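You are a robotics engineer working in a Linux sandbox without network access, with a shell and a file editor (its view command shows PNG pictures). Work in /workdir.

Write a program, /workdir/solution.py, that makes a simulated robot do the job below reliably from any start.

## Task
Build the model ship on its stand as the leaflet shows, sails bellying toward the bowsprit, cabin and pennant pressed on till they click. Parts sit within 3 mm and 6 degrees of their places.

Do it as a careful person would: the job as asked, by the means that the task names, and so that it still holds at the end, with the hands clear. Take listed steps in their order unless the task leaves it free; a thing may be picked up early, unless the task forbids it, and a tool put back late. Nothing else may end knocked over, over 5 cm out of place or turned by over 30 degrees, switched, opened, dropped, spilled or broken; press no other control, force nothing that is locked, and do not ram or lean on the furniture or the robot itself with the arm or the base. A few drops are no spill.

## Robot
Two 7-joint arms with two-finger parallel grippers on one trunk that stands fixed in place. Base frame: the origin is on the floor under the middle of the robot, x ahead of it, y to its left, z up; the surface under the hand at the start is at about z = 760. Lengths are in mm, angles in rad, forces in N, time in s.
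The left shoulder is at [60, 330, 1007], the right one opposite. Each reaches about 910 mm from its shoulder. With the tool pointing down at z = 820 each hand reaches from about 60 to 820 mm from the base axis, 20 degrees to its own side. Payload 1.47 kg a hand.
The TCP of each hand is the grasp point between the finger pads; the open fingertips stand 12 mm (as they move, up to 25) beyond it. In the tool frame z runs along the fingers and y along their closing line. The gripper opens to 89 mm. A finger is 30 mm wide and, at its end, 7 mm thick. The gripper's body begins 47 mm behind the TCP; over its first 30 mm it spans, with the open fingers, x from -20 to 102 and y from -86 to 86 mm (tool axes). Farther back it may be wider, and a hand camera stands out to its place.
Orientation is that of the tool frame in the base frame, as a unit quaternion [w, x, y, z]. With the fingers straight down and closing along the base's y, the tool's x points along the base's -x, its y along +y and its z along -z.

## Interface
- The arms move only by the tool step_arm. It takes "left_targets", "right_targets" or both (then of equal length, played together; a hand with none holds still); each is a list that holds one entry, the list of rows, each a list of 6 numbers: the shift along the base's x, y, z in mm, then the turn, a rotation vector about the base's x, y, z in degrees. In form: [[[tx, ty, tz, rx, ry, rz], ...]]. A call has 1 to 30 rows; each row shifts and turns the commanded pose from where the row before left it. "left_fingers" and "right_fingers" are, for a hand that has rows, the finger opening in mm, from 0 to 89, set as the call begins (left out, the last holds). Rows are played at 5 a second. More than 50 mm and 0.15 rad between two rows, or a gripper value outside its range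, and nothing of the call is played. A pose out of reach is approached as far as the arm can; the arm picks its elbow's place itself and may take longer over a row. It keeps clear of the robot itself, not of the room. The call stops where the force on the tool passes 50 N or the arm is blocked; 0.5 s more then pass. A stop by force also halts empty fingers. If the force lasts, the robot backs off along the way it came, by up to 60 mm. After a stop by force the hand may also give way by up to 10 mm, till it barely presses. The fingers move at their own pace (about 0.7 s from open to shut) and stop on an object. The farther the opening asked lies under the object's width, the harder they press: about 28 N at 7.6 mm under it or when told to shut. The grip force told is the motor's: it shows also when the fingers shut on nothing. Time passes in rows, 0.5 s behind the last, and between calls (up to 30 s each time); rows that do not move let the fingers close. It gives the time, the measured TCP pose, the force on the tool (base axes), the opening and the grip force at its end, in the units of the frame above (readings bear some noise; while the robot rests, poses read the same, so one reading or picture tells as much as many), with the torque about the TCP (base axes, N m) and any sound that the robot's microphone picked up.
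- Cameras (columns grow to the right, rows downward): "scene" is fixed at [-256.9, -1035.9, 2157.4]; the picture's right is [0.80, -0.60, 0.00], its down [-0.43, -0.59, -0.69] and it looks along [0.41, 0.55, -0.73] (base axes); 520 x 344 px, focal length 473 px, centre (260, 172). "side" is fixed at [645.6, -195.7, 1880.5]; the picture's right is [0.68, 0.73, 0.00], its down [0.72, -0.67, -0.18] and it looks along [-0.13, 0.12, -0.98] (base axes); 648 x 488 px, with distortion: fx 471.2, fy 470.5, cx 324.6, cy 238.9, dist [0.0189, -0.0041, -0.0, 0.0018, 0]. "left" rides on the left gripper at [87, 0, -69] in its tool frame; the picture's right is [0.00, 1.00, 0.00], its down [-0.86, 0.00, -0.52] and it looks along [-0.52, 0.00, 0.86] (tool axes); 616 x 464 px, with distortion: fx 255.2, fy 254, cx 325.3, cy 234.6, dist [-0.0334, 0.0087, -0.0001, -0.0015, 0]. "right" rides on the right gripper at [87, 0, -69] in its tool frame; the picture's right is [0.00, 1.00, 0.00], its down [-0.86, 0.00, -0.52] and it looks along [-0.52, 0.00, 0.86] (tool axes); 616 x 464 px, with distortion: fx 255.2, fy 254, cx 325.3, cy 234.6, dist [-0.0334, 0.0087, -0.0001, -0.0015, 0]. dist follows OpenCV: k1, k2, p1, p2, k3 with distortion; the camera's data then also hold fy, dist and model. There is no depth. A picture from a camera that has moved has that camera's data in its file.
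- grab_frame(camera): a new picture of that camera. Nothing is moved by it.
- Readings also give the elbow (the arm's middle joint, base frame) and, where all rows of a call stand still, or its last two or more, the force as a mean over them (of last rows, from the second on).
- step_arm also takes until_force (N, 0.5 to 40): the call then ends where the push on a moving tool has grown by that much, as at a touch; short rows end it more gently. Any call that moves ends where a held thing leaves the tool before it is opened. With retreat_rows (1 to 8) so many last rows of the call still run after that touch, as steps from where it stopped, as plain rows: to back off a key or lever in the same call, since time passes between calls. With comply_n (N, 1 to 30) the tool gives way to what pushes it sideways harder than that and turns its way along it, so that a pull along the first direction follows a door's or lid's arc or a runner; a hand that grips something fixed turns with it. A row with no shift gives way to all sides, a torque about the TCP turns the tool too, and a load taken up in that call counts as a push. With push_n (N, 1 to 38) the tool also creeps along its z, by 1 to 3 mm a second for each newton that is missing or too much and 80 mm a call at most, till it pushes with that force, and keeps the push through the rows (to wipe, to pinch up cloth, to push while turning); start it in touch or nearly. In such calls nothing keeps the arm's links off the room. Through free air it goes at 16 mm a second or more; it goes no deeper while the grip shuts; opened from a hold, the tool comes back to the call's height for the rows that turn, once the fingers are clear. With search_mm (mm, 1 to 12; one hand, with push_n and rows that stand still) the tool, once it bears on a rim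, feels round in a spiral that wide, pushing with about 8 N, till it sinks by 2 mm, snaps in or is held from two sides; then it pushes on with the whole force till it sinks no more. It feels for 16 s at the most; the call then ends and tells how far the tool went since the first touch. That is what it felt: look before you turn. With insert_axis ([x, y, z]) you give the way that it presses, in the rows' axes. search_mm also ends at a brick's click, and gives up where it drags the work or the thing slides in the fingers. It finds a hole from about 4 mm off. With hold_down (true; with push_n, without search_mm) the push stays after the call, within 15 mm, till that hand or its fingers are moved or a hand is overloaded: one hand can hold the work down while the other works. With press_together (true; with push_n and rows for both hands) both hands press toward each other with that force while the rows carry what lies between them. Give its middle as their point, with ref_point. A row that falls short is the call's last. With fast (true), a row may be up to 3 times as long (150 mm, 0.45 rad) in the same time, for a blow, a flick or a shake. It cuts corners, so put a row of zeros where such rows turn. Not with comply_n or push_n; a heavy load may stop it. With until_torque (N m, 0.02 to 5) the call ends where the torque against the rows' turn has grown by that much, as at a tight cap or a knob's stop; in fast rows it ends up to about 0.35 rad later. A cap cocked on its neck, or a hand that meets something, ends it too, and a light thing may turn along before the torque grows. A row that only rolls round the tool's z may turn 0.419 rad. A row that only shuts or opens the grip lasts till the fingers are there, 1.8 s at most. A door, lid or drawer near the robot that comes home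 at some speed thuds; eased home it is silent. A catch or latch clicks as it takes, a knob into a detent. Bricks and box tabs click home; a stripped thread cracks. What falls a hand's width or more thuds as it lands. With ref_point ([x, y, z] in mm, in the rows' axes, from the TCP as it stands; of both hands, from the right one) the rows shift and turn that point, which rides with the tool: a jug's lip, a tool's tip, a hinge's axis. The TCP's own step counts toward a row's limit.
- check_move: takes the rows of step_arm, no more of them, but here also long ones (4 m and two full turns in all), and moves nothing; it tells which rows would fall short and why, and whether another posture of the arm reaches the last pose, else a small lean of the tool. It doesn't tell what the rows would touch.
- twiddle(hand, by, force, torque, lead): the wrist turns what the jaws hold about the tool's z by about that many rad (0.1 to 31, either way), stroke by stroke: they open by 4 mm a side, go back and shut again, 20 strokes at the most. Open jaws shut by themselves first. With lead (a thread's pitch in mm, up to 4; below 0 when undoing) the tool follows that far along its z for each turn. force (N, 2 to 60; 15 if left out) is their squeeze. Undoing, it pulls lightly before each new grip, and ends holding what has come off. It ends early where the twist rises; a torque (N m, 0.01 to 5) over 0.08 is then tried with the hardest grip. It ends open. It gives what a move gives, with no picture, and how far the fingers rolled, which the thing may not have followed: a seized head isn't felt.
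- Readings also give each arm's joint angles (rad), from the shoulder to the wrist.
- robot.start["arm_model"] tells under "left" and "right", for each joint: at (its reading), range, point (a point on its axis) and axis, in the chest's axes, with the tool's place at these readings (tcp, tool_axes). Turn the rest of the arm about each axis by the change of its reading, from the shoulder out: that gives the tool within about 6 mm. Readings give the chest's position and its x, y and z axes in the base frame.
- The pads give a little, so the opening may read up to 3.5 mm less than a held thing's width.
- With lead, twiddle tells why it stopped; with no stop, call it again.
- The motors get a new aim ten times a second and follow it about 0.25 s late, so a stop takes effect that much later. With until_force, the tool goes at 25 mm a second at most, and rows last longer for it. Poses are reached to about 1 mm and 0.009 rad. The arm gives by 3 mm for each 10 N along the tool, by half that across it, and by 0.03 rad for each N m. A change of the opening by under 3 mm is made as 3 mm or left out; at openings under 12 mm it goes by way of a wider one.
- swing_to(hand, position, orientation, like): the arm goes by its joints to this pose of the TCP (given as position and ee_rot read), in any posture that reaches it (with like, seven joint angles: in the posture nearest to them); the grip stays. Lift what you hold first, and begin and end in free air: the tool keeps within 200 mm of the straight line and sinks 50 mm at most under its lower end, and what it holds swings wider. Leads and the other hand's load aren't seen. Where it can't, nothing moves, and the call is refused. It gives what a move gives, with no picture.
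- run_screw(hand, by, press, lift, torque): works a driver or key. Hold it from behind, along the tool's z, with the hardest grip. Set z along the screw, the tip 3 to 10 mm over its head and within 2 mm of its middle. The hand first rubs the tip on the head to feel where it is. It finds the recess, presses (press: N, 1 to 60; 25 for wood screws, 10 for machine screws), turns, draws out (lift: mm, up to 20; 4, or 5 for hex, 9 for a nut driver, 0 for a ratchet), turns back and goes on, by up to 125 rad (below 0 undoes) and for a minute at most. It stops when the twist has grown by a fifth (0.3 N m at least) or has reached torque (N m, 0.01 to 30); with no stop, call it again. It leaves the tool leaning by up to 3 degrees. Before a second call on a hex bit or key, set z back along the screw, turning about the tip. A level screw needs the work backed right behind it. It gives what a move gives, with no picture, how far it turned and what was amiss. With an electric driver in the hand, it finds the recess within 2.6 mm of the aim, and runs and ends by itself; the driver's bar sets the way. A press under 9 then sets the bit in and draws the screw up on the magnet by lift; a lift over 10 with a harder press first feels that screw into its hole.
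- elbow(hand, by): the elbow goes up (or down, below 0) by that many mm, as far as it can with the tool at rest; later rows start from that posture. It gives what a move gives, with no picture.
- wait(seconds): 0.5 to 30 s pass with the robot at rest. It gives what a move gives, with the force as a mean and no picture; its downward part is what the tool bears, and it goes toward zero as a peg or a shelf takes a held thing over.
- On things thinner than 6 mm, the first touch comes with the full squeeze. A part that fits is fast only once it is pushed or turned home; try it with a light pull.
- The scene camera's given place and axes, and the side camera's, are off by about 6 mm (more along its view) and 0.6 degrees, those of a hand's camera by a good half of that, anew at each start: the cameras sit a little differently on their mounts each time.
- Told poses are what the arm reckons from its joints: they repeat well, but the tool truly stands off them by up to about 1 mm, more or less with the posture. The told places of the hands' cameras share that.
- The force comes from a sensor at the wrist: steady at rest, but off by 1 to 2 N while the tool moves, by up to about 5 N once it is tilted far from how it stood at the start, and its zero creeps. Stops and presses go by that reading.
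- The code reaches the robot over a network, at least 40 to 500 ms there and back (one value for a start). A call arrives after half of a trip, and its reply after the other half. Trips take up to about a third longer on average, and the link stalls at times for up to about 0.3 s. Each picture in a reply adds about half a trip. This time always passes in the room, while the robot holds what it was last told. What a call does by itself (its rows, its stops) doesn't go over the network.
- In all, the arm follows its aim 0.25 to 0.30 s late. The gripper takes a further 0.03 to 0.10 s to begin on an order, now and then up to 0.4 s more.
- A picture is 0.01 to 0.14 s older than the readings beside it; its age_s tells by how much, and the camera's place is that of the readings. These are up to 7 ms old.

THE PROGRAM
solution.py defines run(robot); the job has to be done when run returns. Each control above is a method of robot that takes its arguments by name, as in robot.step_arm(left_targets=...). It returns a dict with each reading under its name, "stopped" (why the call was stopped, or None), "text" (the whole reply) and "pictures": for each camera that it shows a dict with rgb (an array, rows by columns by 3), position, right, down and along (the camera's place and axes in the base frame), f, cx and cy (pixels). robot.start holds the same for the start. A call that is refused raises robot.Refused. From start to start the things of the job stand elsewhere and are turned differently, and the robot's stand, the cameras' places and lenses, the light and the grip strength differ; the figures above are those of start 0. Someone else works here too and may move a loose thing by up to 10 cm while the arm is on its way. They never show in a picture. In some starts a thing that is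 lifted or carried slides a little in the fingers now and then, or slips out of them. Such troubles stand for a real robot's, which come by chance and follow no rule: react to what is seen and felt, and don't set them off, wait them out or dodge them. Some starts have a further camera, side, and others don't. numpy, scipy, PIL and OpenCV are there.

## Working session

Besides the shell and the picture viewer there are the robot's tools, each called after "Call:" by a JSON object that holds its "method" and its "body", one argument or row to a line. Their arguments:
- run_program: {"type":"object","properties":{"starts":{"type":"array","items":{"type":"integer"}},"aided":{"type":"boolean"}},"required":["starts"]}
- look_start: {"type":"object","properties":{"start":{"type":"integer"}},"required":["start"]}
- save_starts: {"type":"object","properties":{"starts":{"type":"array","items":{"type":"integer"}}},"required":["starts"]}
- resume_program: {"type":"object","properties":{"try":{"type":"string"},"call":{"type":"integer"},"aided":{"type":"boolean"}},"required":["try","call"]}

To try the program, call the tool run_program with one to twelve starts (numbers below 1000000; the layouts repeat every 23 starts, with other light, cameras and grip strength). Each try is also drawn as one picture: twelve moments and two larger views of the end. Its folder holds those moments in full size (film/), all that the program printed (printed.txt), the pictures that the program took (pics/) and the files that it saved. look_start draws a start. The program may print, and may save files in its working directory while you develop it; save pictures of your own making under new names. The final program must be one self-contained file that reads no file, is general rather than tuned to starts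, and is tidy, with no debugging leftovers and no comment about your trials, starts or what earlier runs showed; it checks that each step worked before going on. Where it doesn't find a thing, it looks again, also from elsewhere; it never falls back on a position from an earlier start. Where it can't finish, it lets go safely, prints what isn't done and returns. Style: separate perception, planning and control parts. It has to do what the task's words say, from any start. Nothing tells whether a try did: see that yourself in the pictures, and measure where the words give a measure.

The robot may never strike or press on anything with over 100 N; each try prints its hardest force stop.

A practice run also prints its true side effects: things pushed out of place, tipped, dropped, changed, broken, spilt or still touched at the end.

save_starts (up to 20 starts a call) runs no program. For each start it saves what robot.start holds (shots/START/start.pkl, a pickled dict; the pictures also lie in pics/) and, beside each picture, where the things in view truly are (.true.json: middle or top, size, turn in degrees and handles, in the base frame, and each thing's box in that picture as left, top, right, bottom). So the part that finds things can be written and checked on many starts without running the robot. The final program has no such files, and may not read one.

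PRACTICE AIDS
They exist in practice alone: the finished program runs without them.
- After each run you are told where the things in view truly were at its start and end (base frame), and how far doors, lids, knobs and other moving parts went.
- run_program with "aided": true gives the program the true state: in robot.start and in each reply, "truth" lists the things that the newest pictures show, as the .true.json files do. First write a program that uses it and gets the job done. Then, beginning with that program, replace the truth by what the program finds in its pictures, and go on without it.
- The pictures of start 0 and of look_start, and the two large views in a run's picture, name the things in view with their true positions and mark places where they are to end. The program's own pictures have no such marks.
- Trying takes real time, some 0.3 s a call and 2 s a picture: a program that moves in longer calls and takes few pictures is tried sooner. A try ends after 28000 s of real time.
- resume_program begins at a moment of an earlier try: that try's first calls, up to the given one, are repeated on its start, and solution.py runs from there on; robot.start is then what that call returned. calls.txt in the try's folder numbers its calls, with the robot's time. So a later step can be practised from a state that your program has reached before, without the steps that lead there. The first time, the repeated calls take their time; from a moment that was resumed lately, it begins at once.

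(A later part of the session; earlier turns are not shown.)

```bash
cd /workdir && cat src/c_vision.py src/c_vision2.py
```

```text
# ======================================================================================
# Perception
# ======================================================================================

# For each colour: a dim and a bright shade of it, and how far its two colour ratios stray.
PALETTE = {"white": ((153, 151, 151), (235, 240, 242), (0.07, 0.09)),
           "wood": ((128, 106, 71), (207, 187, 141), (0.05, 0.06)),
           "cloth": ((9, 40, 91), (18, 73, 151), (0.15, 0.07)),
           "oak": ((120, 80, 35), (200, 155, 80), (0.06, 0.10)),
           "brown": ((46, 24, 15), (103, 69, 55), (0.12, 0.13)),
           "red": ((130, 22, 16), (215, 54, 49), (0.21, 0.11)),
           "navy": ((15, 13, 21), (42, 46, 84), (0.10, 0.19)),
           "black": ((5, 2, 1), (38, 36, 35), (0.14, 0.10)),
           "yellow": ((119, 77, 13), (223, 187, 52), (0.09, 0.24)),
           "brass": ((93, 56, 5), (175, 133, 34), (0.08, 0.21)),
           "cream": ((120, 103, 78), (215, 208, 184), (0.07, 0.09))}
COLOURS = list(PALETTE)
UNKNOWN = len(COLOURS)


def tone(rgb):
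    """Brightness and two colour ratios, as logarithms, with the camera's soft highlights undone."""
    rgb = np.minimum(np.asarray(rgb, np.float32), 255)
    red, green, blue = np.moveaxis(np.log((rgb + 12) / np.sqrt(275 - rgb)), -1, 0)
    return np.stack([(red + green + blue) / 3, red - green, blue - green], -1)


DIM, BRIGHT = (tone([entry[k] for entry in PALETTE.values()]) for k in (0, 1))
RATIO_STRAY = np.array([entry[2] for entry in PALETTE.values()], np.float32)


def unlikeness(rgb, codes):
    """How many usual strays (squared) shades are off the colours with these codes."""
    off, half = tone(rgb) - (DIM + BRIGHT)[codes] / 2, (BRIGHT - DIM)[codes] / 2
    level = off[..., :1] / half[..., :1]
    ratios = (off - level.clip(-1.5, 1.5) * half)[..., 1:] / RATIO_STRAY[codes]
    return level[..., 0] ** 2 + (ratios ** 2).sum(-1)


def colour_codes(shape):
    return np.array([COLOURS.index(piece.colour) for piece in shape.pieces])


class Camera:
    """A hand's camera, with what has been learnt about its seat and its colour cast."""

    def __init__(self, hand, picture, tool):
        self.hand, self.focal = hand, picture["f"]
        self.centre, self.size = np.array([picture["cx"], picture["cy"]]), picture["rgb"].shape[1::-1]
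        lens, plain = (np.array([[self.focal, 0, picture["cx"]], [0, fy, picture["cy"]], [0, 0, 1]])
                       for fy in (picture.get("fy", self.focal), self.focal))
        self.maps = cv2.initUndistortRectifyMap(lens, np.array(picture.get("dist", [0.0] * 5)), None, plain,
                                                self.size, cv2.CV_32FC1)
        axes = Rotation.from_matrix(np.c_[picture["right"], picture["down"], picture["along"]]).as_matrix()
        self.seat = inverse(tool) @ pose_of(axes, picture["position"])
        self.error = np.zeros(6)
        self.certainty = np.diag(1 / np.array([3.0] * 3 + [0.006] * 3) ** 2)
        self.gain = np.ones(3)

    def balance(self, views):
        """Sets the colour gain so that cloth and boards get their usual colours."""
        spots = box(np.arange(430, 760, 12), np.arange(-600, 600, 12), (TABLE,))
        shades = []
        for view in views:
            pixels = view.pixels(carry(inverse(view.eye()), spots))
            shades.append(view.sample(pixels[None, view.covers(pixels, 20)])[0])
        shades = np.vstack(shades)[:, None]
        ground = [COLOURS.index(colour) for colour in ("cloth", "wood", "white")]
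        for step in (0.1, 0.03, 0.01):
            gains = self.gain * np.exp(step * box(range(-3, 4), (0,), range(-3, 4)))
            likeness = [np.log(((1 + unlikeness(shades * gain, ground) / 8) ** -4).sum(1) + 0.01).sum() for gain in gains]
            self.gain = gains[np.argmax(likeness)]


class View:
    """A picture without distortion, and where both hands were when it was taken."""

    def __init__(self, camera, rgb, tools, openings):
        self.camera, self.hand, self.tools, self.openings = camera, camera.hand, tools, openings
        self.focal, self.centre, self.size = camera.focal, camera.centre, camera.size
        self.image = cv2.remap(np.asarray(rgb, np.float32), *camera.maps, cv2.INTER_CUBIC,
                               borderMode=cv2.BORDER_REPLICATE).clip(0, 255)
        self.stray = np.zeros(6)

    def tool(self, hand):
        """A tool's pose; the camera's own one with the arm's stray from its reading."""
        return self.tools[hand] @ motion(self.stray) if hand == self.hand else self.tools[hand]

    def eye(self):
        return self.tool(self.hand) @ self.camera.seat @ motion(self.camera.error)

    def pixels(self, points):
        """Where points of the camera's frame show."""
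        return self.centre + self.focal * points[..., :2] / np.maximum(points[..., 2:], 1)

    def rays(self, pixels):
        return np.c_[(pixels - self.centre) / self.focal, np.ones(len(pixels))]

    def covers(self, pixels, margin):
        return ((pixels > margin) & (pixels < np.array(self.size) - 1 - margin)).all(-1)

    def sample(self, pixels):
        return cv2.remap(self.image, pixels.astype(np.float32), None, cv2.INTER_LINEAR,
                         borderMode=cv2.BORDER_REPLICATE)


@dataclass(eq=False)
class Body:
    """A thing at a pose: in the room, or in the tool frame of the hand that holds it."""
    shape: Shape
    pose: np.ndarray
    hand: str = None

    def seen_from(self, view):
        return inverse(view.eye()) @ (view.tool(self.hand) @ self.pose if self.hand else self.pose)


def first_hits(view, bodies, pixels):
    """Depth, body and piece that the rays through these pixels meet first."""
    rays = view.rays(pixels)
    depth = np.full(len(rays), np.inf)
    owner, piece = np.full(len(rays), -1), np.zeros(len(rays), int)
    for index, body in enumerate(bodies):
        eye = inverse(body.seen_from(view))
        reach, hit = body.shape.cast(eye[:3, 3], rays @ eye[:3, :3].T)
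        nearer = reach < depth
        depth[nearer], owner[nearer], piece[nearer] = reach[nearer], index, hit[nearer]
    return depth, owner, piece


class Outline:
    """The colour borders that a body should show in a view, and the borders found near them."""

    def __init__(self, view, body, others, spacing=3.0):
        self.view, self.body = view, body
        seen = body.seen_from(view)
        points, normals, pieces = body.shape.outline(inverse(seen)[:3, 3], spacing / view.focal)
        near = carry(seen, points)
        normals = unit((normals @ seen[:3, :3].T)[:, :2])
        pixels = view.pixels(near)
        keep = (near[:, 2] > 20) & view.covers(pixels, 4)
        points, normals, pieces, pixels, depth = (a[keep] for a in (points, normals, pieces, pixels, near[:, 2]))
        bodies = [body] + others
        hits = first_hits(view, bodies, np.vstack([pixels + side * normals for side in (-0.3, 1.2, -2.5)]))
        depths, owners, hit_pieces = (a.reshape(3, -1) for a in hits)
        beyond, exact = np.full(len(points), UNKNOWN), np.zeros(len(points), bool)
        for index, other in enumerate(bodies):
            here = owners[1] == index
            beyond[here] = colour_codes(other.shape)[hit_pieces[1, here]]
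            exact[here] = other.shape.exact[hit_pieces[1, here]] == 1
        inside = colour_codes(body.shape)[pieces]
        hidden = ((depths < depth - 3) & (owners != 0))[1:].any(0)
        keep = (owners[0] == 0) & (hit_pieces[0] == pieces) & (beyond != inside) & ~hidden
        self.points, self.normals, self.pieces, self.inside, self.beyond = (
            a[keep] for a in (points, normals, pieces, inside, np.where(exact, beyond, UNKNOWN)))
        self.targets = pixels[keep]
        self.trust = np.zeros(keep.sum())

    def match(self, span):
        """Looks across each border point, up to span pixels, for the border that suits best."""
        view = self.view
        if not len(self.points):
            return
        pixels = view.pixels(carry(self.body.seen_from(view), self.points))
        steps = np.arange(-span - 2, span + 2.1, 0.5)
        line = pixels[:, None] + steps[:, None] * self.normals[:, None]
        along = (self.normals[:, ::-1] * (-1, 1))[:, None]
        rgb = sum(view.sample(line + side * along) for side in (-1, 0, 1)) * view.camera.gain / 3
        rise = np.linalg.norm(rgb[:, 2:] - rgb[:, :-2], axis=-1)[:, 2:-2]
        before, slope, after = rise[:, :-2], rise[:, 1:-1], rise[:, 2:]
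        inner, outer = rgb[:, 1:-7], rgb[:, 7:-1]
        contrast = np.linalg.norm(inner - outer, axis=-1) / (np.linalg.norm(inner + outer, axis=-1) / 2 + 40)
        shades = (1, 2.5) if self.body.hand else (1,)
        own, own_outer = (np.min([unlikeness(side * shade, self.inside[:, None]) + shade - 1 for shade in shades], 0)
                          for side in (inner, outer))
        beyond = np.minimum(self.beyond, UNKNOWN - 1)[:, None]
        other = np.where(self.beyond[:, None] < UNKNOWN, unlikeness(outer, beyond), 0)
        suits = (1 + own / 25) ** -2 * (1 + other / 40) ** -1 / (1 + np.exp(np.clip((own - own_outer) / 3 - 1, -9, 9)))
        score = (slope > before) * (slope >= after) * suits * contrast ** 2 / (contrast ** 2 + 0.12 ** 2)
        rows = np.arange(len(score))
        best = (score * np.exp(-(steps[4:-4] / span) ** 2)).argmax(1)
        bend = np.maximum((2 * slope - before - after)[rows, best], 1e-6)
        offset = steps[4:-4][best] + np.clip(0.25 * (after - before)[rows, best] / bend, -0.25, 0.25)
        self.targets = pixels + offset[:, None] * self.normals
        self.trust = score[rows, best]

    def misses(self):
        """How far the found borders are from the model's (pixels), the points as the camera sees them,
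        and how a point's move changes its miss."""
        near = carry(self.body.seen_from(self.view), self.points)
        miss = ((self.targets - self.view.pixels(near)) * self.normals).sum(1)
        pull = np.c_[self.normals, -(self.normals * near[:, :2]).sum(1) / near[:, 2]] * self.view.focal / near[:, 2:]
        return miss, near, pull

    def agreement(self):
        """For each border point, from 0 to 1: whether the picture shows it where the model has it."""
        return np.minimum(2 * self.trust, 1) * np.exp(-(self.misses()[0] / 1.5) ** 2)


def leverage(points, pull, frame, pivot=(0, 0, 0)):
    """How the misses change with a motion in a frame, about a pivot of that frame."""
    return np.c_[pull @ frame[:3, :3], np.cross(points - carry(frame, pivot), pull) @ frame[:3, :3]]


@dataclass
class Slack:
    """How far a body may be off its believed pose: shifts (mm) and turns (degrees) about a pivot."""
    shifts: tuple
    turns: tuple
    pivot: np.ndarray = None

    def weights(self):
        return 1 / np.r_[np.broadcast_to(self.shifts, 3), np.radians(np.broadcast_to(self.turns, 3))] ** 2


ARM_STRAY = Slack(0.5, 0.06)


def gripper(opening):
    return gripper_shape(OPEN if opening > OPEN - 1 else round(max(opening, 0) * 2) / 2)


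def hands_in(view):
    return [Body(gripper(view.openings[hand]), np.eye(4), hand) for hand in HANDS]


def fit(views, movable, scenery=(), spans=(9, 6, 4, 3, 2), calibrate=False):
    """Moves bodies till their outlines lie on the borders in the views.

    movable maps each body to its slack. The arm's stray in each view is found along with them,
    and with calibrate the cameras' seats too. Gives the outlines as they end.
    """
    bodies = list(movable)
    cameras = list({view.hand: view.camera for view in views}.values()) if calibrate else []
    slot = {id(item): slice(6 * i, 6 * i + 6) for i, item in enumerate(bodies + list(views) + cameras)}
    size = 6 * len(slot)
    pivots = {body: carry(body.pose, body.shape.centre) if slack.pivot is None else slack.pivot
              for body, slack in movable.items()}
    prior, moved = np.zeros((size, size)), np.zeros(size)
    for item, weights in ([(body, np.diag(movable[body].weights())) for body in bodies]
                          + [(view, np.diag(ARM_STRAY.weights())) for view in views]
                          + [(camera, camera.certainty) for camera in cameras]):
        prior[slot[id(item)], slot[id(item)]] = weights
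    for view in views:
        view.stray = np.zeros(6)
    for span in spans:
        outlines = []
        for view in views:
            present = bodies + list(scenery) + hands_in(view)
            measured = bodies + [body for body in present[-2:] if calibrate and body.hand == view.hand]
            outlines += [Outline(view, body, [other for other in present if other is not body]) for body in measured]
        for outline in outlines:
            outline.match(span)
        for _ in range(3):
            system, goal = prior.copy(), -prior @ moved
            for outline in outlines:
                view, body = outline.view, outline.body
                miss, points, pull = outline.misses()
                rows = np.zeros((len(miss), size))
                room = inverse(view.eye())
                if body in movable:
                    frame = room @ view.tool(body.hand) if body.hand else room
                    rows[:, slot[id(body)]] = leverage(points, pull, frame, pivots[body] + moved[slot[id(body)]][:3])
                if body.hand != view.hand:
                    rows[:, slot[id(view)]] = -leverage(points, pull, room @ view.tool(view.hand))
                if calibrate:
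                    rows[:, slot[id(view.camera)]] = -leverage(points, pull, np.eye(4))
                weight = outline.trust * body.shape.exact[outline.pieces] / (1 + (miss / (0.3 * span)) ** 2) ** 2 / (0.35 * span) ** 2
                if body not in movable:
                    weight /= len(views)
                system += rows.T @ (rows * weight[:, None])
                goal += rows.T @ (miss * weight)
            step = np.linalg.solve(system, goal)
            for body in bodies:
                body.pose = motion(step[slot[id(body)]], pivots[body] + moved[slot[id(body)]][:3]) @ body.pose
            for view in views:
                view.stray = view.stray + step[slot[id(view)]]
            for camera in cameras:
                camera.error = camera.error + step[slot[id(camera)]]
            moved += step
    for camera in cameras:
        camera.certainty = np.linalg.inv(np.linalg.inv(system)[slot[id(camera)], slot[id(camera)]])
    return outlines


def agreement(outlines):
    """The share of the outlines' points that the pictures bear out, and how many there are."""
    points = np.concatenate([outline.agreement() for outline in outlines] + [[]])
    return points.sum() / (len(points) + 5), len(points)


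def outlines_of(body, outlines):
    return [outline for outline in outlines if outline.body is body]


def calibrate_on_fingers(camera, views):
    """Finds how a camera sits on its hand from where its open fingers show."""
    unsure, trials = camera.certainty, []
    for start in itertools.product((-4, 0, 4), (-4, 0, 4), (-7, 0, 7)):
        camera.error, camera.certainty = np.r_[start, 0.0, 0.0, 0.0], unsure
        trials.append((agreement(fit(views[:2], {}, spans=(8, 5, 3), calibrate=True))[0], camera.error))
    camera.error, camera.certainty = max(trials, key=lambda trial: trial[0])[1] * (1, 1, 1, 0, 0, 0), unsure
    fit(views, {}, spans=(5, 3, 2), calibrate=True)


def colour_evidence(view, known, patch):
    """For each pixel of the halved picture and each colour: how much it speaks for that colour.

    Colours count little where they spread much wider than patch (mm), and pixels that the
    hands or known things account for speak for nothing.
    """
    levels = np.arange(4, 256, 8, dtype=np.float32)
    shades = np.stack(np.meshgrid(levels, levels, levels, indexing="ij"), -1)[..., None, :]
    likeness = (1 + unlikeness(shades * view.camera.gain, np.arange(UNKNOWN)) / 8) ** -4
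    ground = np.isin(COLOURS, ("wood", "cloth", "white"))
    rivals = (likeness * ground).sum(-1, keepdims=True) - likeness * ground + 0.02
    table = (likeness / (likeness + rivals)).astype(np.float32)
    half = (view.size[0] // 2, view.size[1] // 2)
    shares = table[tuple(np.moveaxis(view.image.astype(np.uint8) // 8, -1, 0))]
    shares = shares.reshape(half[1], 2, half[0], 2, -1).mean((1, 3))
    width = int(2 * patch * view.focal / max(view.eye()[2, 3] - TABLE, 100)) | 1
    evidence = shares - np.maximum(cv2.blur(shares, (width, width)), 0.25)
    filled = np.zeros((UNKNOWN + 1,) + half[::-1], np.uint8)
    for body in known + hands_in(view):
        for piece in body.shape.pieces:
            points = carry(body.seen_from(view), piece.points)
            if points[:, 2].min() > 10:
                layer = filled[UNKNOWN if body.hand else COLOURS.index(piece.colour)]
                cv2.fillConvexPoly(layer, cv2.convexHull((view.pixels(points) / 2).astype(np.int32)), 1)
    explained = (np.moveaxis(filled[:UNKNOWN], 0, -1) * shares).max(-1) > 0.3
    evidence[explained | (filled[UNKNOWN] > 0)] = -0.05
    return evidence


class Probes:
    """Points on a shape, spread evenly over its colours, at which pictures are asked for those colours."""

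    def __init__(self, shape, telling, count=120):
        points, normals, pieces = shape.skin(shape.radius / 40)
        codes = colour_codes(shape)[pieces]
        told = np.isin(np.take(COLOURS, codes), telling)
        weight = np.bincount(codes)[codes] ** -0.6 * np.where(told, 1, np.maximum(shape.exact[pieces], 0.3))
        chosen = np.random.default_rng(0).choice(len(points), count, replace=False, p=weight / weight.sum())
        self.points, self.normals, self.codes = points[chosen], normals[chosen], codes[chosen]
        self.ways = unit(np.array([way for way in itertools.product((-1, 0, 1), repeat=3) if any(way)], float))
        self.shown = np.array([shape.cast(shape.centre + 400 * way, self.points - shape.centre - 400 * way)[0] > 0.995
                               for way in self.ways]) & (self.ways @ self.normals.T > 0.15)

    def score(self, axes, places, views, maps, count):
        total, seen = np.zeros(len(axes)), np.zeros(len(axes))
        points, codes = self.points[:count].T.astype(np.float32), self.codes[:count]
        for view, evidence in zip(views, maps):
            room = inverse(view.eye())
            turned, origins = room[:3, :3] @ axes, carry(room, places)
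            here = np.flatnonzero((origins[:, 2] > 30) & view.covers(view.pixels(origins), -100))
            turned, origins = turned[here].astype(np.float32), origins[here].astype(np.float32)
            near = (turned.reshape(-1, 3) @ points).reshape(len(here), 3, count) + origins[..., None]
            scale = np.float32(view.focal / 2) / np.maximum(near[:, 2], 1)
            column, row = ((near[:, k] * scale + np.float32(view.centre[k] / 2 + 0.25)).astype(np.int32) for k in (0, 1))
            height, width = evidence.shape[:2]
            shown = self.shown[(-np.einsum("nij,ni->nj", turned, origins) @ self.ways.T).argmax(1), :count]
            inside = (column >= 0) & (column < width) & (row >= 0) & (row < height)
            found = evidence[row.clip(0, height - 1), column.clip(0, width - 1), codes]
            total[here] += (found * (shown & inside)).sum(1) / (shown.sum(1) + 0.1 * count)
            seen[here] += (shown & inside).sum(1) / (shown.sum(1) + 1)
        return total / (seen + 0.7)


def random_attitudes(random, count, rest, wobble):
    """Orientations near a resting one, at any heading; wobble is how far they stray (degrees)."""
    spin = Rotation.from_rotvec(np.outer(random.uniform(-np.pi, np.pi, count), Z))
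    stray = Rotation.from_rotvec(random.normal(size=(count, 3)) * np.radians(wobble) * (1, 1, 0))
    return (spin * stray).as_matrix() @ rest[:3, :3]


def distinct(axes, places, scores, count, apart=10.0):
    """The indices of the best poses that differ from each other and do not all crowd in one place."""
    chosen = []
    for index in np.argsort(-scores)[:1500]:
        distances = np.linalg.norm(places[chosen] - places[index], axis=1)
        same = (distances < apart) & ((axes[chosen] * axes[index]).sum((1, 2)) > 2.8)
        if not same.any() and len(chosen) < count and (distances < 4 * apart).sum() < 0.6 * count:
            chosen.append(index)
    return chosen


@dataclass
class Habit:
    """How a thing tends to lie about: its telling colours, the size of their patches, its resting
    attitudes, each with its wobble (degrees), and the heights of its lowest point."""
    colours: tuple
    patch: float
    rests: list
    heights: tuple = (TABLE - 1, BOARD + 3)


def within(points, region, margin=0.0):
    return ((points[..., :2] > np.subtract(region[0], margin)) & (points[..., :2] < np.add(region[1], margin))).all(-1)


def search(views, shape, habit, region, known=(), tries=120000, count=8):
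    """The poses at which a thing's colours suit the views best, within a region and outside the known things."""
    random = np.random.default_rng(1)
    probes = Probes(shape, habit.colours)
    sharp = [colour_evidence(view, list(known), habit.patch) for view in views]
    soft = [cv2.GaussianBlur(cv2.dilate(evidence, np.ones((3, 3))), (0, 0), 1) for evidence in sharp]
    rim = shape.corners[ConvexHull(shape.corners).vertices]
    all_axes, all_places = [np.zeros((0, 3, 3))], [np.zeros((0, 3))]
    share = tries // (len(views) * len(habit.colours) * len(habit.rests))
    for (view, evidence), colour in itertools.product(zip(views, sharp), habit.colours):
        eye, code = view.eye(), COLOURS.index(colour)
        rows, columns = np.nonzero(evidence[..., code] > 0.2)
        rays = view.rays(2.0 * np.c_[columns, rows] + 0.5) @ eye[:3, :3].T
        down = rays[:, 2] < -0.2
        ground = eye[:3, 3] + rays[down] * (BOARD + 20 - eye[2, 3]) / rays[down, 2:]
        rays = rays[down][within(ground, region, shape.radius)]
        for rest, wobble in habit.rests if len(rays) else ():
            axes = random_attitudes(random, share, rest, wobble)
            arm = np.einsum("nij,nj->ni", axes, random.choice(probes.points[probes.codes == code], share))
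            height = random.uniform(*habit.heights, share) - (axes[:, 2] @ rim.T).min(1) + arm[:, 2]
            ray = random.choice(rays, share)
            all_axes.append(axes)
            all_places.append(eye[:3, 3] + ray * ((height - eye[2, 3]) / ray[:, 2])[:, None] - arm)
    axes, places = np.vstack(all_axes), np.vstack(all_places)
    middles = places + axes @ shape.bulk
    allowed = within(middles, region)
    for body in known:
        inner = carry(inverse(body.pose), middles)
        near = np.flatnonzero((np.abs(inner - body.shape.centre) < body.shape.half_size).all(1) & allowed)
        for part in np.array_split(near, len(near) // 2000 + 1):
            allowed[part] = body.shape.distance(inner[part]) > 0
    if not allowed.any():
        return []
    axes, places = axes[allowed], places[allowed]
    scores = [probes.score(axes[i:i + 5000], places[i:i + 5000], views, soft, 50) for i in range(0, len(axes), 5000)]
    chosen = distinct(axes, places + axes @ shape.centre, np.concatenate(scores), 40)
    axes, places = axes[chosen], places[chosen]
    tilt = min(1.0, max(wobble for _, wobble in habit.rests) / 5)
    for size in (6, 5, 4, 3, 3, 2.5, 2, 1.5, 1.5, 1):
        jitter = random.normal(size=(len(axes), 60, 6)) * size * random.uniform(0, 1, (len(axes), 60, 1))
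        jitter[:, 0] = 0
        spin = jitter[..., 3:] * (tilt, tilt, 1) / np.minimum(shape.radius, 40)
        new_axes = Rotation.from_rotvec(spin.reshape(-1, 3)).as_matrix() @ np.repeat(axes, 60, 0)
        middles = (places + axes @ shape.centre)[:, None] + jitter[..., :3]
        new_places = middles.reshape(-1, 3) - new_axes @ shape.centre
        lowest = new_places[:, 2] + (new_axes[:, 2] @ rim.T).min(1)
        new_places[:, 2] += lowest.clip(*habit.heights) - lowest
        scores = probes.score(new_axes, new_places, views, soft if size > 3 else sharp, len(probes.points))
        best = scores.reshape(-1, 60).argmax(1) + 60 * np.arange(len(axes))
        axes, places, scores = new_axes[best], new_places[best], scores[best]
    middles = places + axes @ shape.centre
    return [(pose_of(axes[i], places[i]), scores[i])
            for i in distinct(axes, middles, scores, count) if within(middles[i], region, 10)]


UPRIGHT = np.eye(4)
FACES = [UPRIGHT, turn(Y, 180)] + [turn(Y, 90) @ turn(Z, spin) for spin in (0, 90, 180, 270)]
SAILS_DOWN = turn(Y, 90) @ turn(Z, -BRACE)
ON_ITS_SIDE = [(turn(Y, 90) @ turn(Z, spin), 12) for spin in (-90, 90, 180)]
HABITS = {"stand": Habit(("brass",), 150, [(UPRIGHT, 0)], (TABLE, TABLE)),
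          "hull": Habit(("oak",), 100, [(UPRIGHT, 0)], (BOARD, BOARD)),
          "cabin": Habit(("oak", "navy"), 50, [(UPRIGHT, 6)]),
          "bowsprit": Habit(("red",), 25, [(UPRIGHT, 4)]),
          "pennant": Habit(("yellow", "red"), 20, [(UPRIGHT, 0), (UPRIGHT, 4)] + ON_ITS_SIDE),
          **{name: Habit(("brown",), 20, [(SAILS_DOWN, 12)], (TABLE - 6, BOARD + 20)) for name in MAST_HOLES}}
```

```bash
cd /workdir && cat src/c_vision3.py src/e_control.py
```

```text
def habits_of(name):
    """How a part may lie, the likeliest way first: as usual, tumbled, or tumbled onto the ship."""
    habit, frame = HABITS[name], turn(Z, -BRACE * (name in MAST_HOLES))
    tumbled = replace(habit, rests=[(face @ frame, 15) for face in FACES], heights=(TABLE - 3, BOARD + 12))
    if name == "hull":
        tumbled = replace(tumbled, colours=("brown", "red", "oak"), rests=[(turn(X, roll), 9) for roll in range(0, 360, 30)])
    return habit, tumbled, replace(tumbled, heights=(BOARD + 12, TABLE + KEEL + DECK + 12))


LEVEL = Slack((5, 5, 1.5), (0.3, 0.3, 5))
LOOSE = Slack(6, 9)
SEATED = Slack(3, 3)
IN_HAND = Slack((3, 0.8, 3), (3, 6, 3), np.array([0, 0, 18.0]))
WIDE, NARROW = (9, 6, 4, 3, 2), (6, 4, 3, 2)
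# The share of a part's outline that is borne out when it is surely found, and that under which it is not found.
SURE = {"stand": 0.6, "hull": 0.6, "cabin": 0.5, "bowsprit": 0.52, "pennant": 0.45, **dict.fromkeys(MAST_HOLES, 0.6)}
LIKELY = {name: share - 0.14 for name, share in SURE.items()}
# So many points of outline leave no doubt which way round a part lies.
PLENTY = 500


@dataclass
class Sighting:
    """A body fitted to views, the share of its outline that they bear out, and that outline's length."""
    body: Body = None
    share: float = 0.0
    count: int = 0

    def merit(self):
        return self.share * np.sqrt(self.count)


def best_of(sightings):
    return max(sightings, key=Sighting.merit, default=Sighting())


def examine(views, body, slack, known, spans=NARROW):
    body = replace(body)
    views = [view for view in views if view.covers(view.pixels(carry(body.seen_from(view), body.shape.corners)), 10).any()]
    return Sighting(body, *agreement(fit(views, {body: slack}, known, spans)))


def mistakes(body):
    """The poses that are easily taken for a body's own: slid along its axes, or turned about its bulk."""
    shape = body.shape
    changes = [shift(*side * axis * (3 + 0.12 * shape.half_size)) for axis in (X, Y, Z) for side in (1, -1)]
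    changes += [turn(axis, angle) for axis in (X, Y, Z) for angle in (-90, -20, 20, 90, 180)]
    changes += [turn(Z, angle) for angle in (-135, -50, 50, 135)]
    return [body.pose @ shift(*shape.bulk) @ change @ shift(*-shape.bulk) for change in changes]


def polish(views, sighting, known):
    """The best sighting that is reached from this one by undoing likely mistakes."""
    for _ in range(4):
        rival = best_of(examine(views, replace(sighting.body, pose=pose), LOOSE, known, (10, 6, 3)) for pose in mistakes(sighting.body))
        rival = examine(views, rival.body, LOOSE, known)
        if rival.merit() < 1.03 * sighting.merit():
            break
        sighting = rival
    return sighting


def identify(views, shape, habit, region, known):
    """The best sighting of a shape in a region."""
    slack = LOOSE if any(wobble for _, wobble in habit.rests) else LEVEL
    return best_of(examine(views, Body(shape, pose), slack, known) for pose, _ in search(views, shape, habit, region, known))


def around(point, reach):
    return point[:2] - reach, point[:2] + reach


def ground_map(views, colour, xs, ys, height):
    """For a grid on a level plane: whether any view shows this colour there."""
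    spots = box(xs, ys, (height,))
    ground = [COLOURS.index(name) for name in (colour, "cloth", "wood", "white")]
    found = np.zeros(len(spots), bool)
    for view in views:
        points = carry(inverse(view.eye()), spots)
        pixels = view.pixels(points)
        shades = view.sample(pixels.reshape(len(xs), len(ys), 2)).reshape(-1, 1, 3) * view.camera.gain
        off = unlikeness(shades, ground)
        found |= view.covers(pixels, 5) & (points[:, 2] > 0) & (off[:, 0] <= off.min(1)) & (off[:, 0] < 25)
    return found.reshape(len(xs), len(ys))


def find_boards(views):
    """The two parts boards, the left one first."""
    grid, shape = 5, SHAPES["board"]
    xs, ys = np.arange(250, 900, grid), np.arange(-750, 700, grid)
    wood, cloth = ground_map(views, "wood", xs, ys, BOARD), ground_map(views, "cloth", xs, ys, TABLE)
    size = (shape.half_size[:2] * 2 / grid).astype(int)
    inside, outside = (cv2.boxFilter(np.float32(wood) - cloth, -1, tuple(size + rim), normalize=False,
                                     borderType=cv2.BORDER_CONSTANT) for rim in (0, 8))
    score, boards = 2 * inside - outside, []
    for side in (1, -1):
        row, column = np.unravel_index(np.argmax(np.where(side * ys > 50, score, -np.inf)), score.shape)
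        board = Body(shape, shift(xs[row], ys[column], TABLE) @ turn(Z, -90))
        fit(views, {board: Slack((15, 15, 0.1), (0.01, 0.01, 6))}, spans=(18, 12, 6, 3))
        boards.append(board)
    return boards


def find_leaflet(views, boards):
    """How far ahead the leaflet's foot is: where the cloth ends behind the gap between the boards."""
    x, y = np.mean([board.pose[:2, 3] for board in boards], 0)
    xs = np.arange(x + 110, x + 330, 2)
    cloth = ground_map(views, "cloth", xs, np.arange(y - 190, y + 160, 5), TABLE).mean(1) > 0.15
    return xs[np.argmax(np.convolve(~cloth, np.ones(25), "valid"))]


def obstacle(*clouds):
    return Shape([Piece("obstacle", "white", cloud, 0) for cloud in clouds])


def extruded(outline, side, height):
    return np.array([(x, side * y, z) for x, y in outline for z in (0, height)], float)


CHOCKS = obstacle(*[box(10, 10, (0, 23)) + place for place in box((-55, 15), (27, 93), (0,))])
RACK = obstacle(box((-130, 90), (-12, 32), (0, 29)))
TABLE_TOP = obstacle(box((250, 1300), 1200, (TABLE - 200, TABLE)))
# About the middle of the leaflet's foot: the leaflet, and on either side the cards, baskets, crates and plates.
LEAFLET = obstacle(np.vstack([box((0, 300), 225, (0,)), box((135, 300), 225, (265,))]))
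BACKDROP = obstacle(LEAFLET.corners, box((255, 600), 700, (0, 700)),
                    *[extruded(outline, side, height) for side, nudge in ((1, 0), (-1, 55)) for outline, height in (
                        ([(-80, 610 + nudge), (-25, 420 + nudge), (75, 280 + nudge), (185, 215), (300, 215), (300, 900), (-80, 900)], 105),
                        ([(90, 620), (255, 320), (255, 1200), (20, 1200), (20, 740)], 500),
                        ([(-320, 640), (-80, 640), (-80, 1100), (-320, 1100)], 30))])
WHOLE_TABLE = ((280, -800), (900, 700))
SEARCH_ORDER = ("stand", "hull", "tall mast", "middle mast", "short mast", "cabin", "bowsprit", "pennant")


class Scene:
    """What is believed about the room, and how views bring that up to date.

    parts holds the parts whose poses are known and lost the last known places of the others.
    built lists the parts of the ship so far; they move along with the stand.
    """

    def __init__(self):
        self.parts, self.lost, self.built = {}, {}, []
        self.boards, self.leaflet, self.fixtures = [], None, [Body(TABLE_TOP, np.eye(4))]
        self.front = self.back = self.centre = 0.0

    # ---- what is known

    def others(self, *names):
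        return [body for name, body in self.parts.items() if name not in names]

    def resting(self, *but):
        return [body for body in self.others(*but) if not body.hand]

    def loose(self, *but):
        """The names of the parts that lie about."""
        return [name for name, body in self.parts.items() if not body.hand and name not in (*self.built, *but)]

    def load(self, hand):
        """The name of the part that a hand holds, if any."""
        return next((name for name, body in self.parts.items() if body.hand == hand), None)

    def middle(self, name):
        return carry(self.parts[name].pose, SHAPES[name].centre) if name in self.parts else self.lost[name]

    def seat(self, name):
        return self.parts[BASES[name]].pose @ SEATS[name]

    def ground(self, points):
        """The height of the board or table under each point."""
        over = [within(carry(inverse(board.pose), points), around(np.zeros(2), board.shape.half_size[:2])) for board in self.boards]
        return np.where(np.any(over, 0), BOARD, TABLE)

    def ship(self, *but):
        """The built parts as one rigid body."""
        pose = self.parts["stand"].pose
        return Body(Shape([replace(piece, points=carry(inverse(pose) @ self.parts[name].pose, piece.points))
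                           for name in self.built if name not in but for piece in SHAPES[name].pieces]), pose)

    def move_ship(self, pose):
        change = pose @ inverse(self.parts["stand"].pose)
        for name in self.built:
            self.parts[name].pose = change @ self.parts[name].pose

    def unbuild(self, name):
        """A part no longer counts as built, and what sat on it is lost."""
        if name in self.built:
            self.built.remove(name)
        for rider in [other for other in self.built if BASES.get(other) == name]:
            self.lose(rider)

    def lose(self, name, place=None):
        self.lost[name] = self.middle(name) if place is None else place
        self.unbuild(name)
        self.parts.pop(name, None)

    @contextmanager
    def supposing(self, poses):
        """Lets parts rest at other poses for a while."""
        actual = self.parts
        self.parts = {**actual, **{name: Body(SHAPES[name], pose) for name, pose in poses.items()}}
        try:
            yield
        finally:
            self.parts = actual

    # ---- what views tell

    def furnish(self, boards, back):
        self.boards, self.back = boards, back
        self.front = min(carry(board.pose, board.shape.corners)[:, 0].min() for board in boards)
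        self.centre = np.mean([board.pose[1, 3] for board in boards])
        self.leaflet = Body(LEAFLET, shift(back, self.centre - 8, TABLE))
        self.fixtures += boards + [Body(CHOCKS, boards[0].pose), Body(RACK, boards[1].pose), Body(BACKDROP, self.leaflet.pose)]

    def survey(self, views):
        """Finds the boards, the leaflet and the parts, and with them how the cameras sit. Gives the parts in doubt."""
        boards = find_boards(views)
        self.furnish(boards, find_leaflet(views, boards))
        for name in SEARCH_ORDER:
            if not self.locate(name, views, WHOLE_TABLE):
                self.lose(name, boards[name in MAST_HOLES].pose[:3, 3])
        outlines = fit(views, {body: LEVEL if lean(body.pose) < 1 else LOOSE for body in self.others()}, spans=(3, 2, 2), calibrate=True)
        return [name for name in SEARCH_ORDER if agreement(outlines_of(self.parts.get(name), outlines))[0] < SURE[name]]

    def flattened(self, sighting, views, known):
        """A sighting of a nearly upright part as standing flat on the ground, if the views allow that."""
        body = sighting.body
        if body and lean(body.pose) < 25:
            middle = carry(body.pose, body.shape.centre)
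            pose = turn(Z, heading(body.pose))
            pose[:3, 3] = np.r_[(middle - carry(pose, body.shape.centre))[:2], self.ground(middle)]
            if abs(pose[2, 3] - body.pose[2, 3]) < 10:
                flat = examine(views, Body(body.shape, pose), LEVEL, known)
                return flat if flat.share > sighting.share - 0.05 else sighting
        return sighting

    def sight(self, name, views, region=None):
        """The best sighting of a resting part: where it was or, if that is not sure, within a region."""
        known, best = self.others(name) + [self.leaflet], Sighting()

        def better(sighting):
            if sighting.body and (sighting.share < SURE[name] or sighting.count < PLENTY):
                sighting = polish(views, sighting, known)
            return best_of([best, self.flattened(sighting, views, known)])

        if name in self.parts:
            best = better(examine(views, self.parts[name], LOOSE, known, WIDE))
        for habit in habits_of(name):
            if best.share < SURE[name]:
                best = better(identify(views, SHAPES[name], habit, region or around(self.middle(name), 150), known))
        return best

    def accept(self, name, sighting, needed=LIKELY):
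        """Takes a sighting for true if enough of it is borne out; tells whether it did."""
        if sighting.share > needed[name]:
            self.parts[name] = sighting.body
            self.lost.pop(name, None)
        return sighting.share > needed[name]

    def locate(self, name, views, region=None, needed=LIKELY):
        return self.accept(name, self.sight(name, views, region), needed)

    def locate_ship(self, views):
        """Measures the ship; if it is not where it was, searches round there. Tells whether it is found."""
        ship, known = self.ship(), self.others(*self.built) + [self.leaflet]
        ship.pose = shift(*ship.pose[:2, 3], TABLE) @ turn(Z, heading(ship.pose))
        best = examine(views, ship, LEVEL, known, WIDE)
        if best.share < SURE["stand"]:
            habit = replace(HABITS["stand"], colours=("oak", "white") if "hull" in self.built else ("brass",))
            best = best_of([best, identify(views, ship.shape, habit, around(ship.pose[:3, 3], 150), known)])
        if best.share > LIKELY["stand"]:
            self.move_ship(best.body.pose)
        return best.share > LIKELY["stand"]

    def review(self, name, views):
        """Brings the loose parts next to a part up to date, as far as the views show them."""
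        for other in self.loose(name):
            if np.linalg.norm(self.middle(other) - self.middle(name)) < SHAPES[name].radius + SHAPES[other].radius + 50:
                if examine(views, self.parts[other], SEATED, self.others(other), (2,)).count > 120:
                    self.locate(other, views, needed=SURE)

    def track(self, name, views):
        """Measures how a held part sits in the fingers, where it may have slid or swung."""
        part, known = self.parts[name], self.others(name)
        best = examine(views, part, IN_HAND, known, WIDE)
        if best.share < SURE[name]:
            slips = [motion(np.r_[x, 0, z, 0, np.radians(swing), 0], IN_HAND.pivot) @ part.pose
                     for x, z, swing in itertools.product((-6, 0, 6), (-6, 0, 6, 12), (-32, -16, 0, 16, 32))]
            slips += [part.pose @ turn(Z, spin) for spin in (-45, -30, -15, 15, 30, 45)]
            rival = best_of(examine(views[-1:], replace(part, pose=pose), IN_HAND, known, (8, 4, 3)) for pose in slips)
            rival = examine(views, rival.body, IN_HAND, known)
            best = rival if rival.merit() > 1.15 * best.merit() else best
        self.accept(name, best)

    def measure(self, views, slacks, spans):
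        """Fits the named parts, each by itself, along with the rest of the ship. Gives their sightings."""
        ship, bodies = self.ship(*slacks), {name: replace(self.parts[name]) for name in slacks}
        outlines = fit(views, {ship: LEVEL, **{bodies[name]: slack for name, slack in slacks.items()}},
                       self.others(*slacks, *self.built), spans)
        sightings = {name: Sighting(body, *agreement(outlines_of(body, outlines)))
                     for name, body in {**bodies, "ship": ship}.items()}
        if sightings.pop("ship").share > LIKELY["stand"]:
            self.move_ship(ship.pose)
        return sightings

    def align(self, name, views):
        """Measures a held part and what it goes onto in the same views."""
        slacks = {name: IN_HAND, **({"tall mast": SEATED} if name == "pennant" else {})}
        for other, sighting in self.measure(views, slacks, NARROW).items():
            self.accept(other, sighting)

    def judge(self, name, views):
        """How a built part sits: True if on its seat, False if not, None if the views do not tell."""
        base = {"tall mast": SEATED} if name == "pennant" else {}
        found = self.measure(views, {name: SEATED, **base}, WIDE)
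        if min(sighting.share - LIKELY[other] for other, sighting in found.items()) < 0:
            return None
        self.parts.update({other: sighting.body for other, sighting in found.items()})
        seated = np.less(gap_between(self.seat(name), self.parts[name].pose), (3.5, 6)).all()
        if seated and name not in MAST_HOLES and not base:
            self.parts[name].pose = self.seat(name)
        return bool(seated)


# ======================================================================================
# Control
# ======================================================================================

STILL = np.zeros(6)


class Rig:
    """The robot's controls, its latest readings, and the poses that its hands were last told."""

    def __init__(self, robot):
        self.robot, self.readings = robot, dict(robot.start)
        self.cameras = {hand: Camera(hand, robot.start["pictures"][hand], self.tool(hand)) for hand in HANDS}
        self.aims = {hand: self.tool(hand) for hand in HANDS}
        self.clicks = 0

    def call(self, control, **arguments):
        try:
            reply = getattr(self.robot, control)(**arguments)
        except self.robot.Refused as refusal:
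            raise Setback(f"{control} was refused: {refusal}") from None
        self.readings.update(reply)
        self.clicks += any(sound in str(reply.get("heard")) for sound in ("snap", "click"))
        return reply

    def tool(self, hand):
        axes = Rotation.from_quat(np.roll(self.readings[f"{hand}_ee_rot"], -1)).as_matrix()
        return pose_of(axes, self.readings[f"{hand}_position"])

    def joints(self, hand):
        return np.array(self.readings[f"{hand}_joint angles"])

    def opening(self, hand):
        return self.readings[f"{hand}_gripper_width"]

    def force(self, hand):
        return np.array(self.readings[f"{hand}_force"])

    def view(self, hand):
        """A picture, taken once the arm has come to rest."""
        self.call("wait", seconds=0.5)
        rgb = self.call("grab_frame", camera=hand)["pictures"][hand]["rgb"]
        return View(self.cameras[hand], rgb, {h: self.tool(h) for h in HANDS}, {h: self.opening(h) for h in HANDS})

    def step(self, hand, step, count=1, **options):
        """Plays rows that each make this step (mm and rad); tells why it was stopped, if it was."""
        rows = [np.r_[step[:3], np.degrees(step[3:])].tolist()] * count
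        stopped = self.call("step_arm", **{f"{hand}_targets": [rows]}, **options)["stopped"]
        aim = self.aims[hand]
        if stopped and "until_force" in options and "as was asked" in stopped:
            count = (self.tool(hand) - aim)[:3, 3] @ step[:3] / (step[:3] @ step[:3])
        elif stopped or "push_n" in options:
            aim, count = self.tool(hand), 0
        self.aims[hand] = motion(step * count, aim[:3, 3]) @ aim
        return stopped

    def fingers(self, hand, opening):
        self.step(hand, STILL, **{f"{hand}_fingers": float(opening)})

    def swing(self, hand, tool, joints):
        orientation = np.roll(Rotation.from_matrix(tool[:3, :3]).as_quat(), 1)
        stopped = self.call("swing_to", hand=hand, position=tool[:3, 3].tolist(), orientation=orientation.tolist(),
                            like=joints.tolist())["stopped"]
        self.aims[hand] = self.tool(hand) if stopped else tool
        if stopped:
            raise Setback(stopped)

    def line(self, hand, tool, pace, **options):
        """Goes straight to a pose at so many mm a row; tells why it was stopped, if it was."""
        step = step_between(self.aims[hand], tool)
        count = int(max(np.linalg.norm(step[:3]) / pace, np.linalg.norm(step[3:]) / min(0.1, pace / 100))) + 1
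        for done in range(0, count, 30):
            stopped = self.step(hand, step / count, min(30, count - done), **options)
            if stopped:
                return stopped
        return None

    def slide(self, hand, tool, pace=20.0, near=0.1):
        """Goes straight to a pose through free air, unless it is that near already."""
        if np.less(gap_between(self.aims[hand], tool), (near, near / 3)).all():
            return
        for _ in range(2):
            stopped = self.line(hand, tool, pace)
            if stopped:
                raise Setback(stopped)
            if np.less(gap_between(self.tool(hand), tool), (3.5, 1.5)).all():
                return
            self.aims[hand] = self.tool(hand)
        raise Setback("the arm fell short")

    def touch(self, hand, tool, force, pace=1.5):
        """Goes slowly toward a pose till it meets something; tells how far it stayed short."""
        stopped = self.line(hand, tool, pace, until_force=float(force))
        if stopped and "as was asked" not in stopped:
            raise Setback(stopped)
        return gap_between(self.tool(hand), tool)[0]

    def press(self, hand, force, lowest, free, stride=1.5):
        """Presses straight down till there is a click or this force, or the tool sinks to the lowest height.

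        free is the force that the hand reads when it touches nothing. The arm would also push
        sideways as it bends, so it is steered to where that push is nil.
        """
        clicks = self.clicks
        for _ in range(int(force / stride) + 4):
            push = self.force(hand) - free
            if self.clicks > clicks or push[2] > force or self.tool(hand)[2, 3] < lowest:
                break
            stopped = self.step(hand, np.r_[np.clip(0.15 * push[:2], -1, 1), -stride, 0, 0, 0] / 2, 2)
            if stopped:
                raise Setback(stopped)
        return self.clicks > clicks
```

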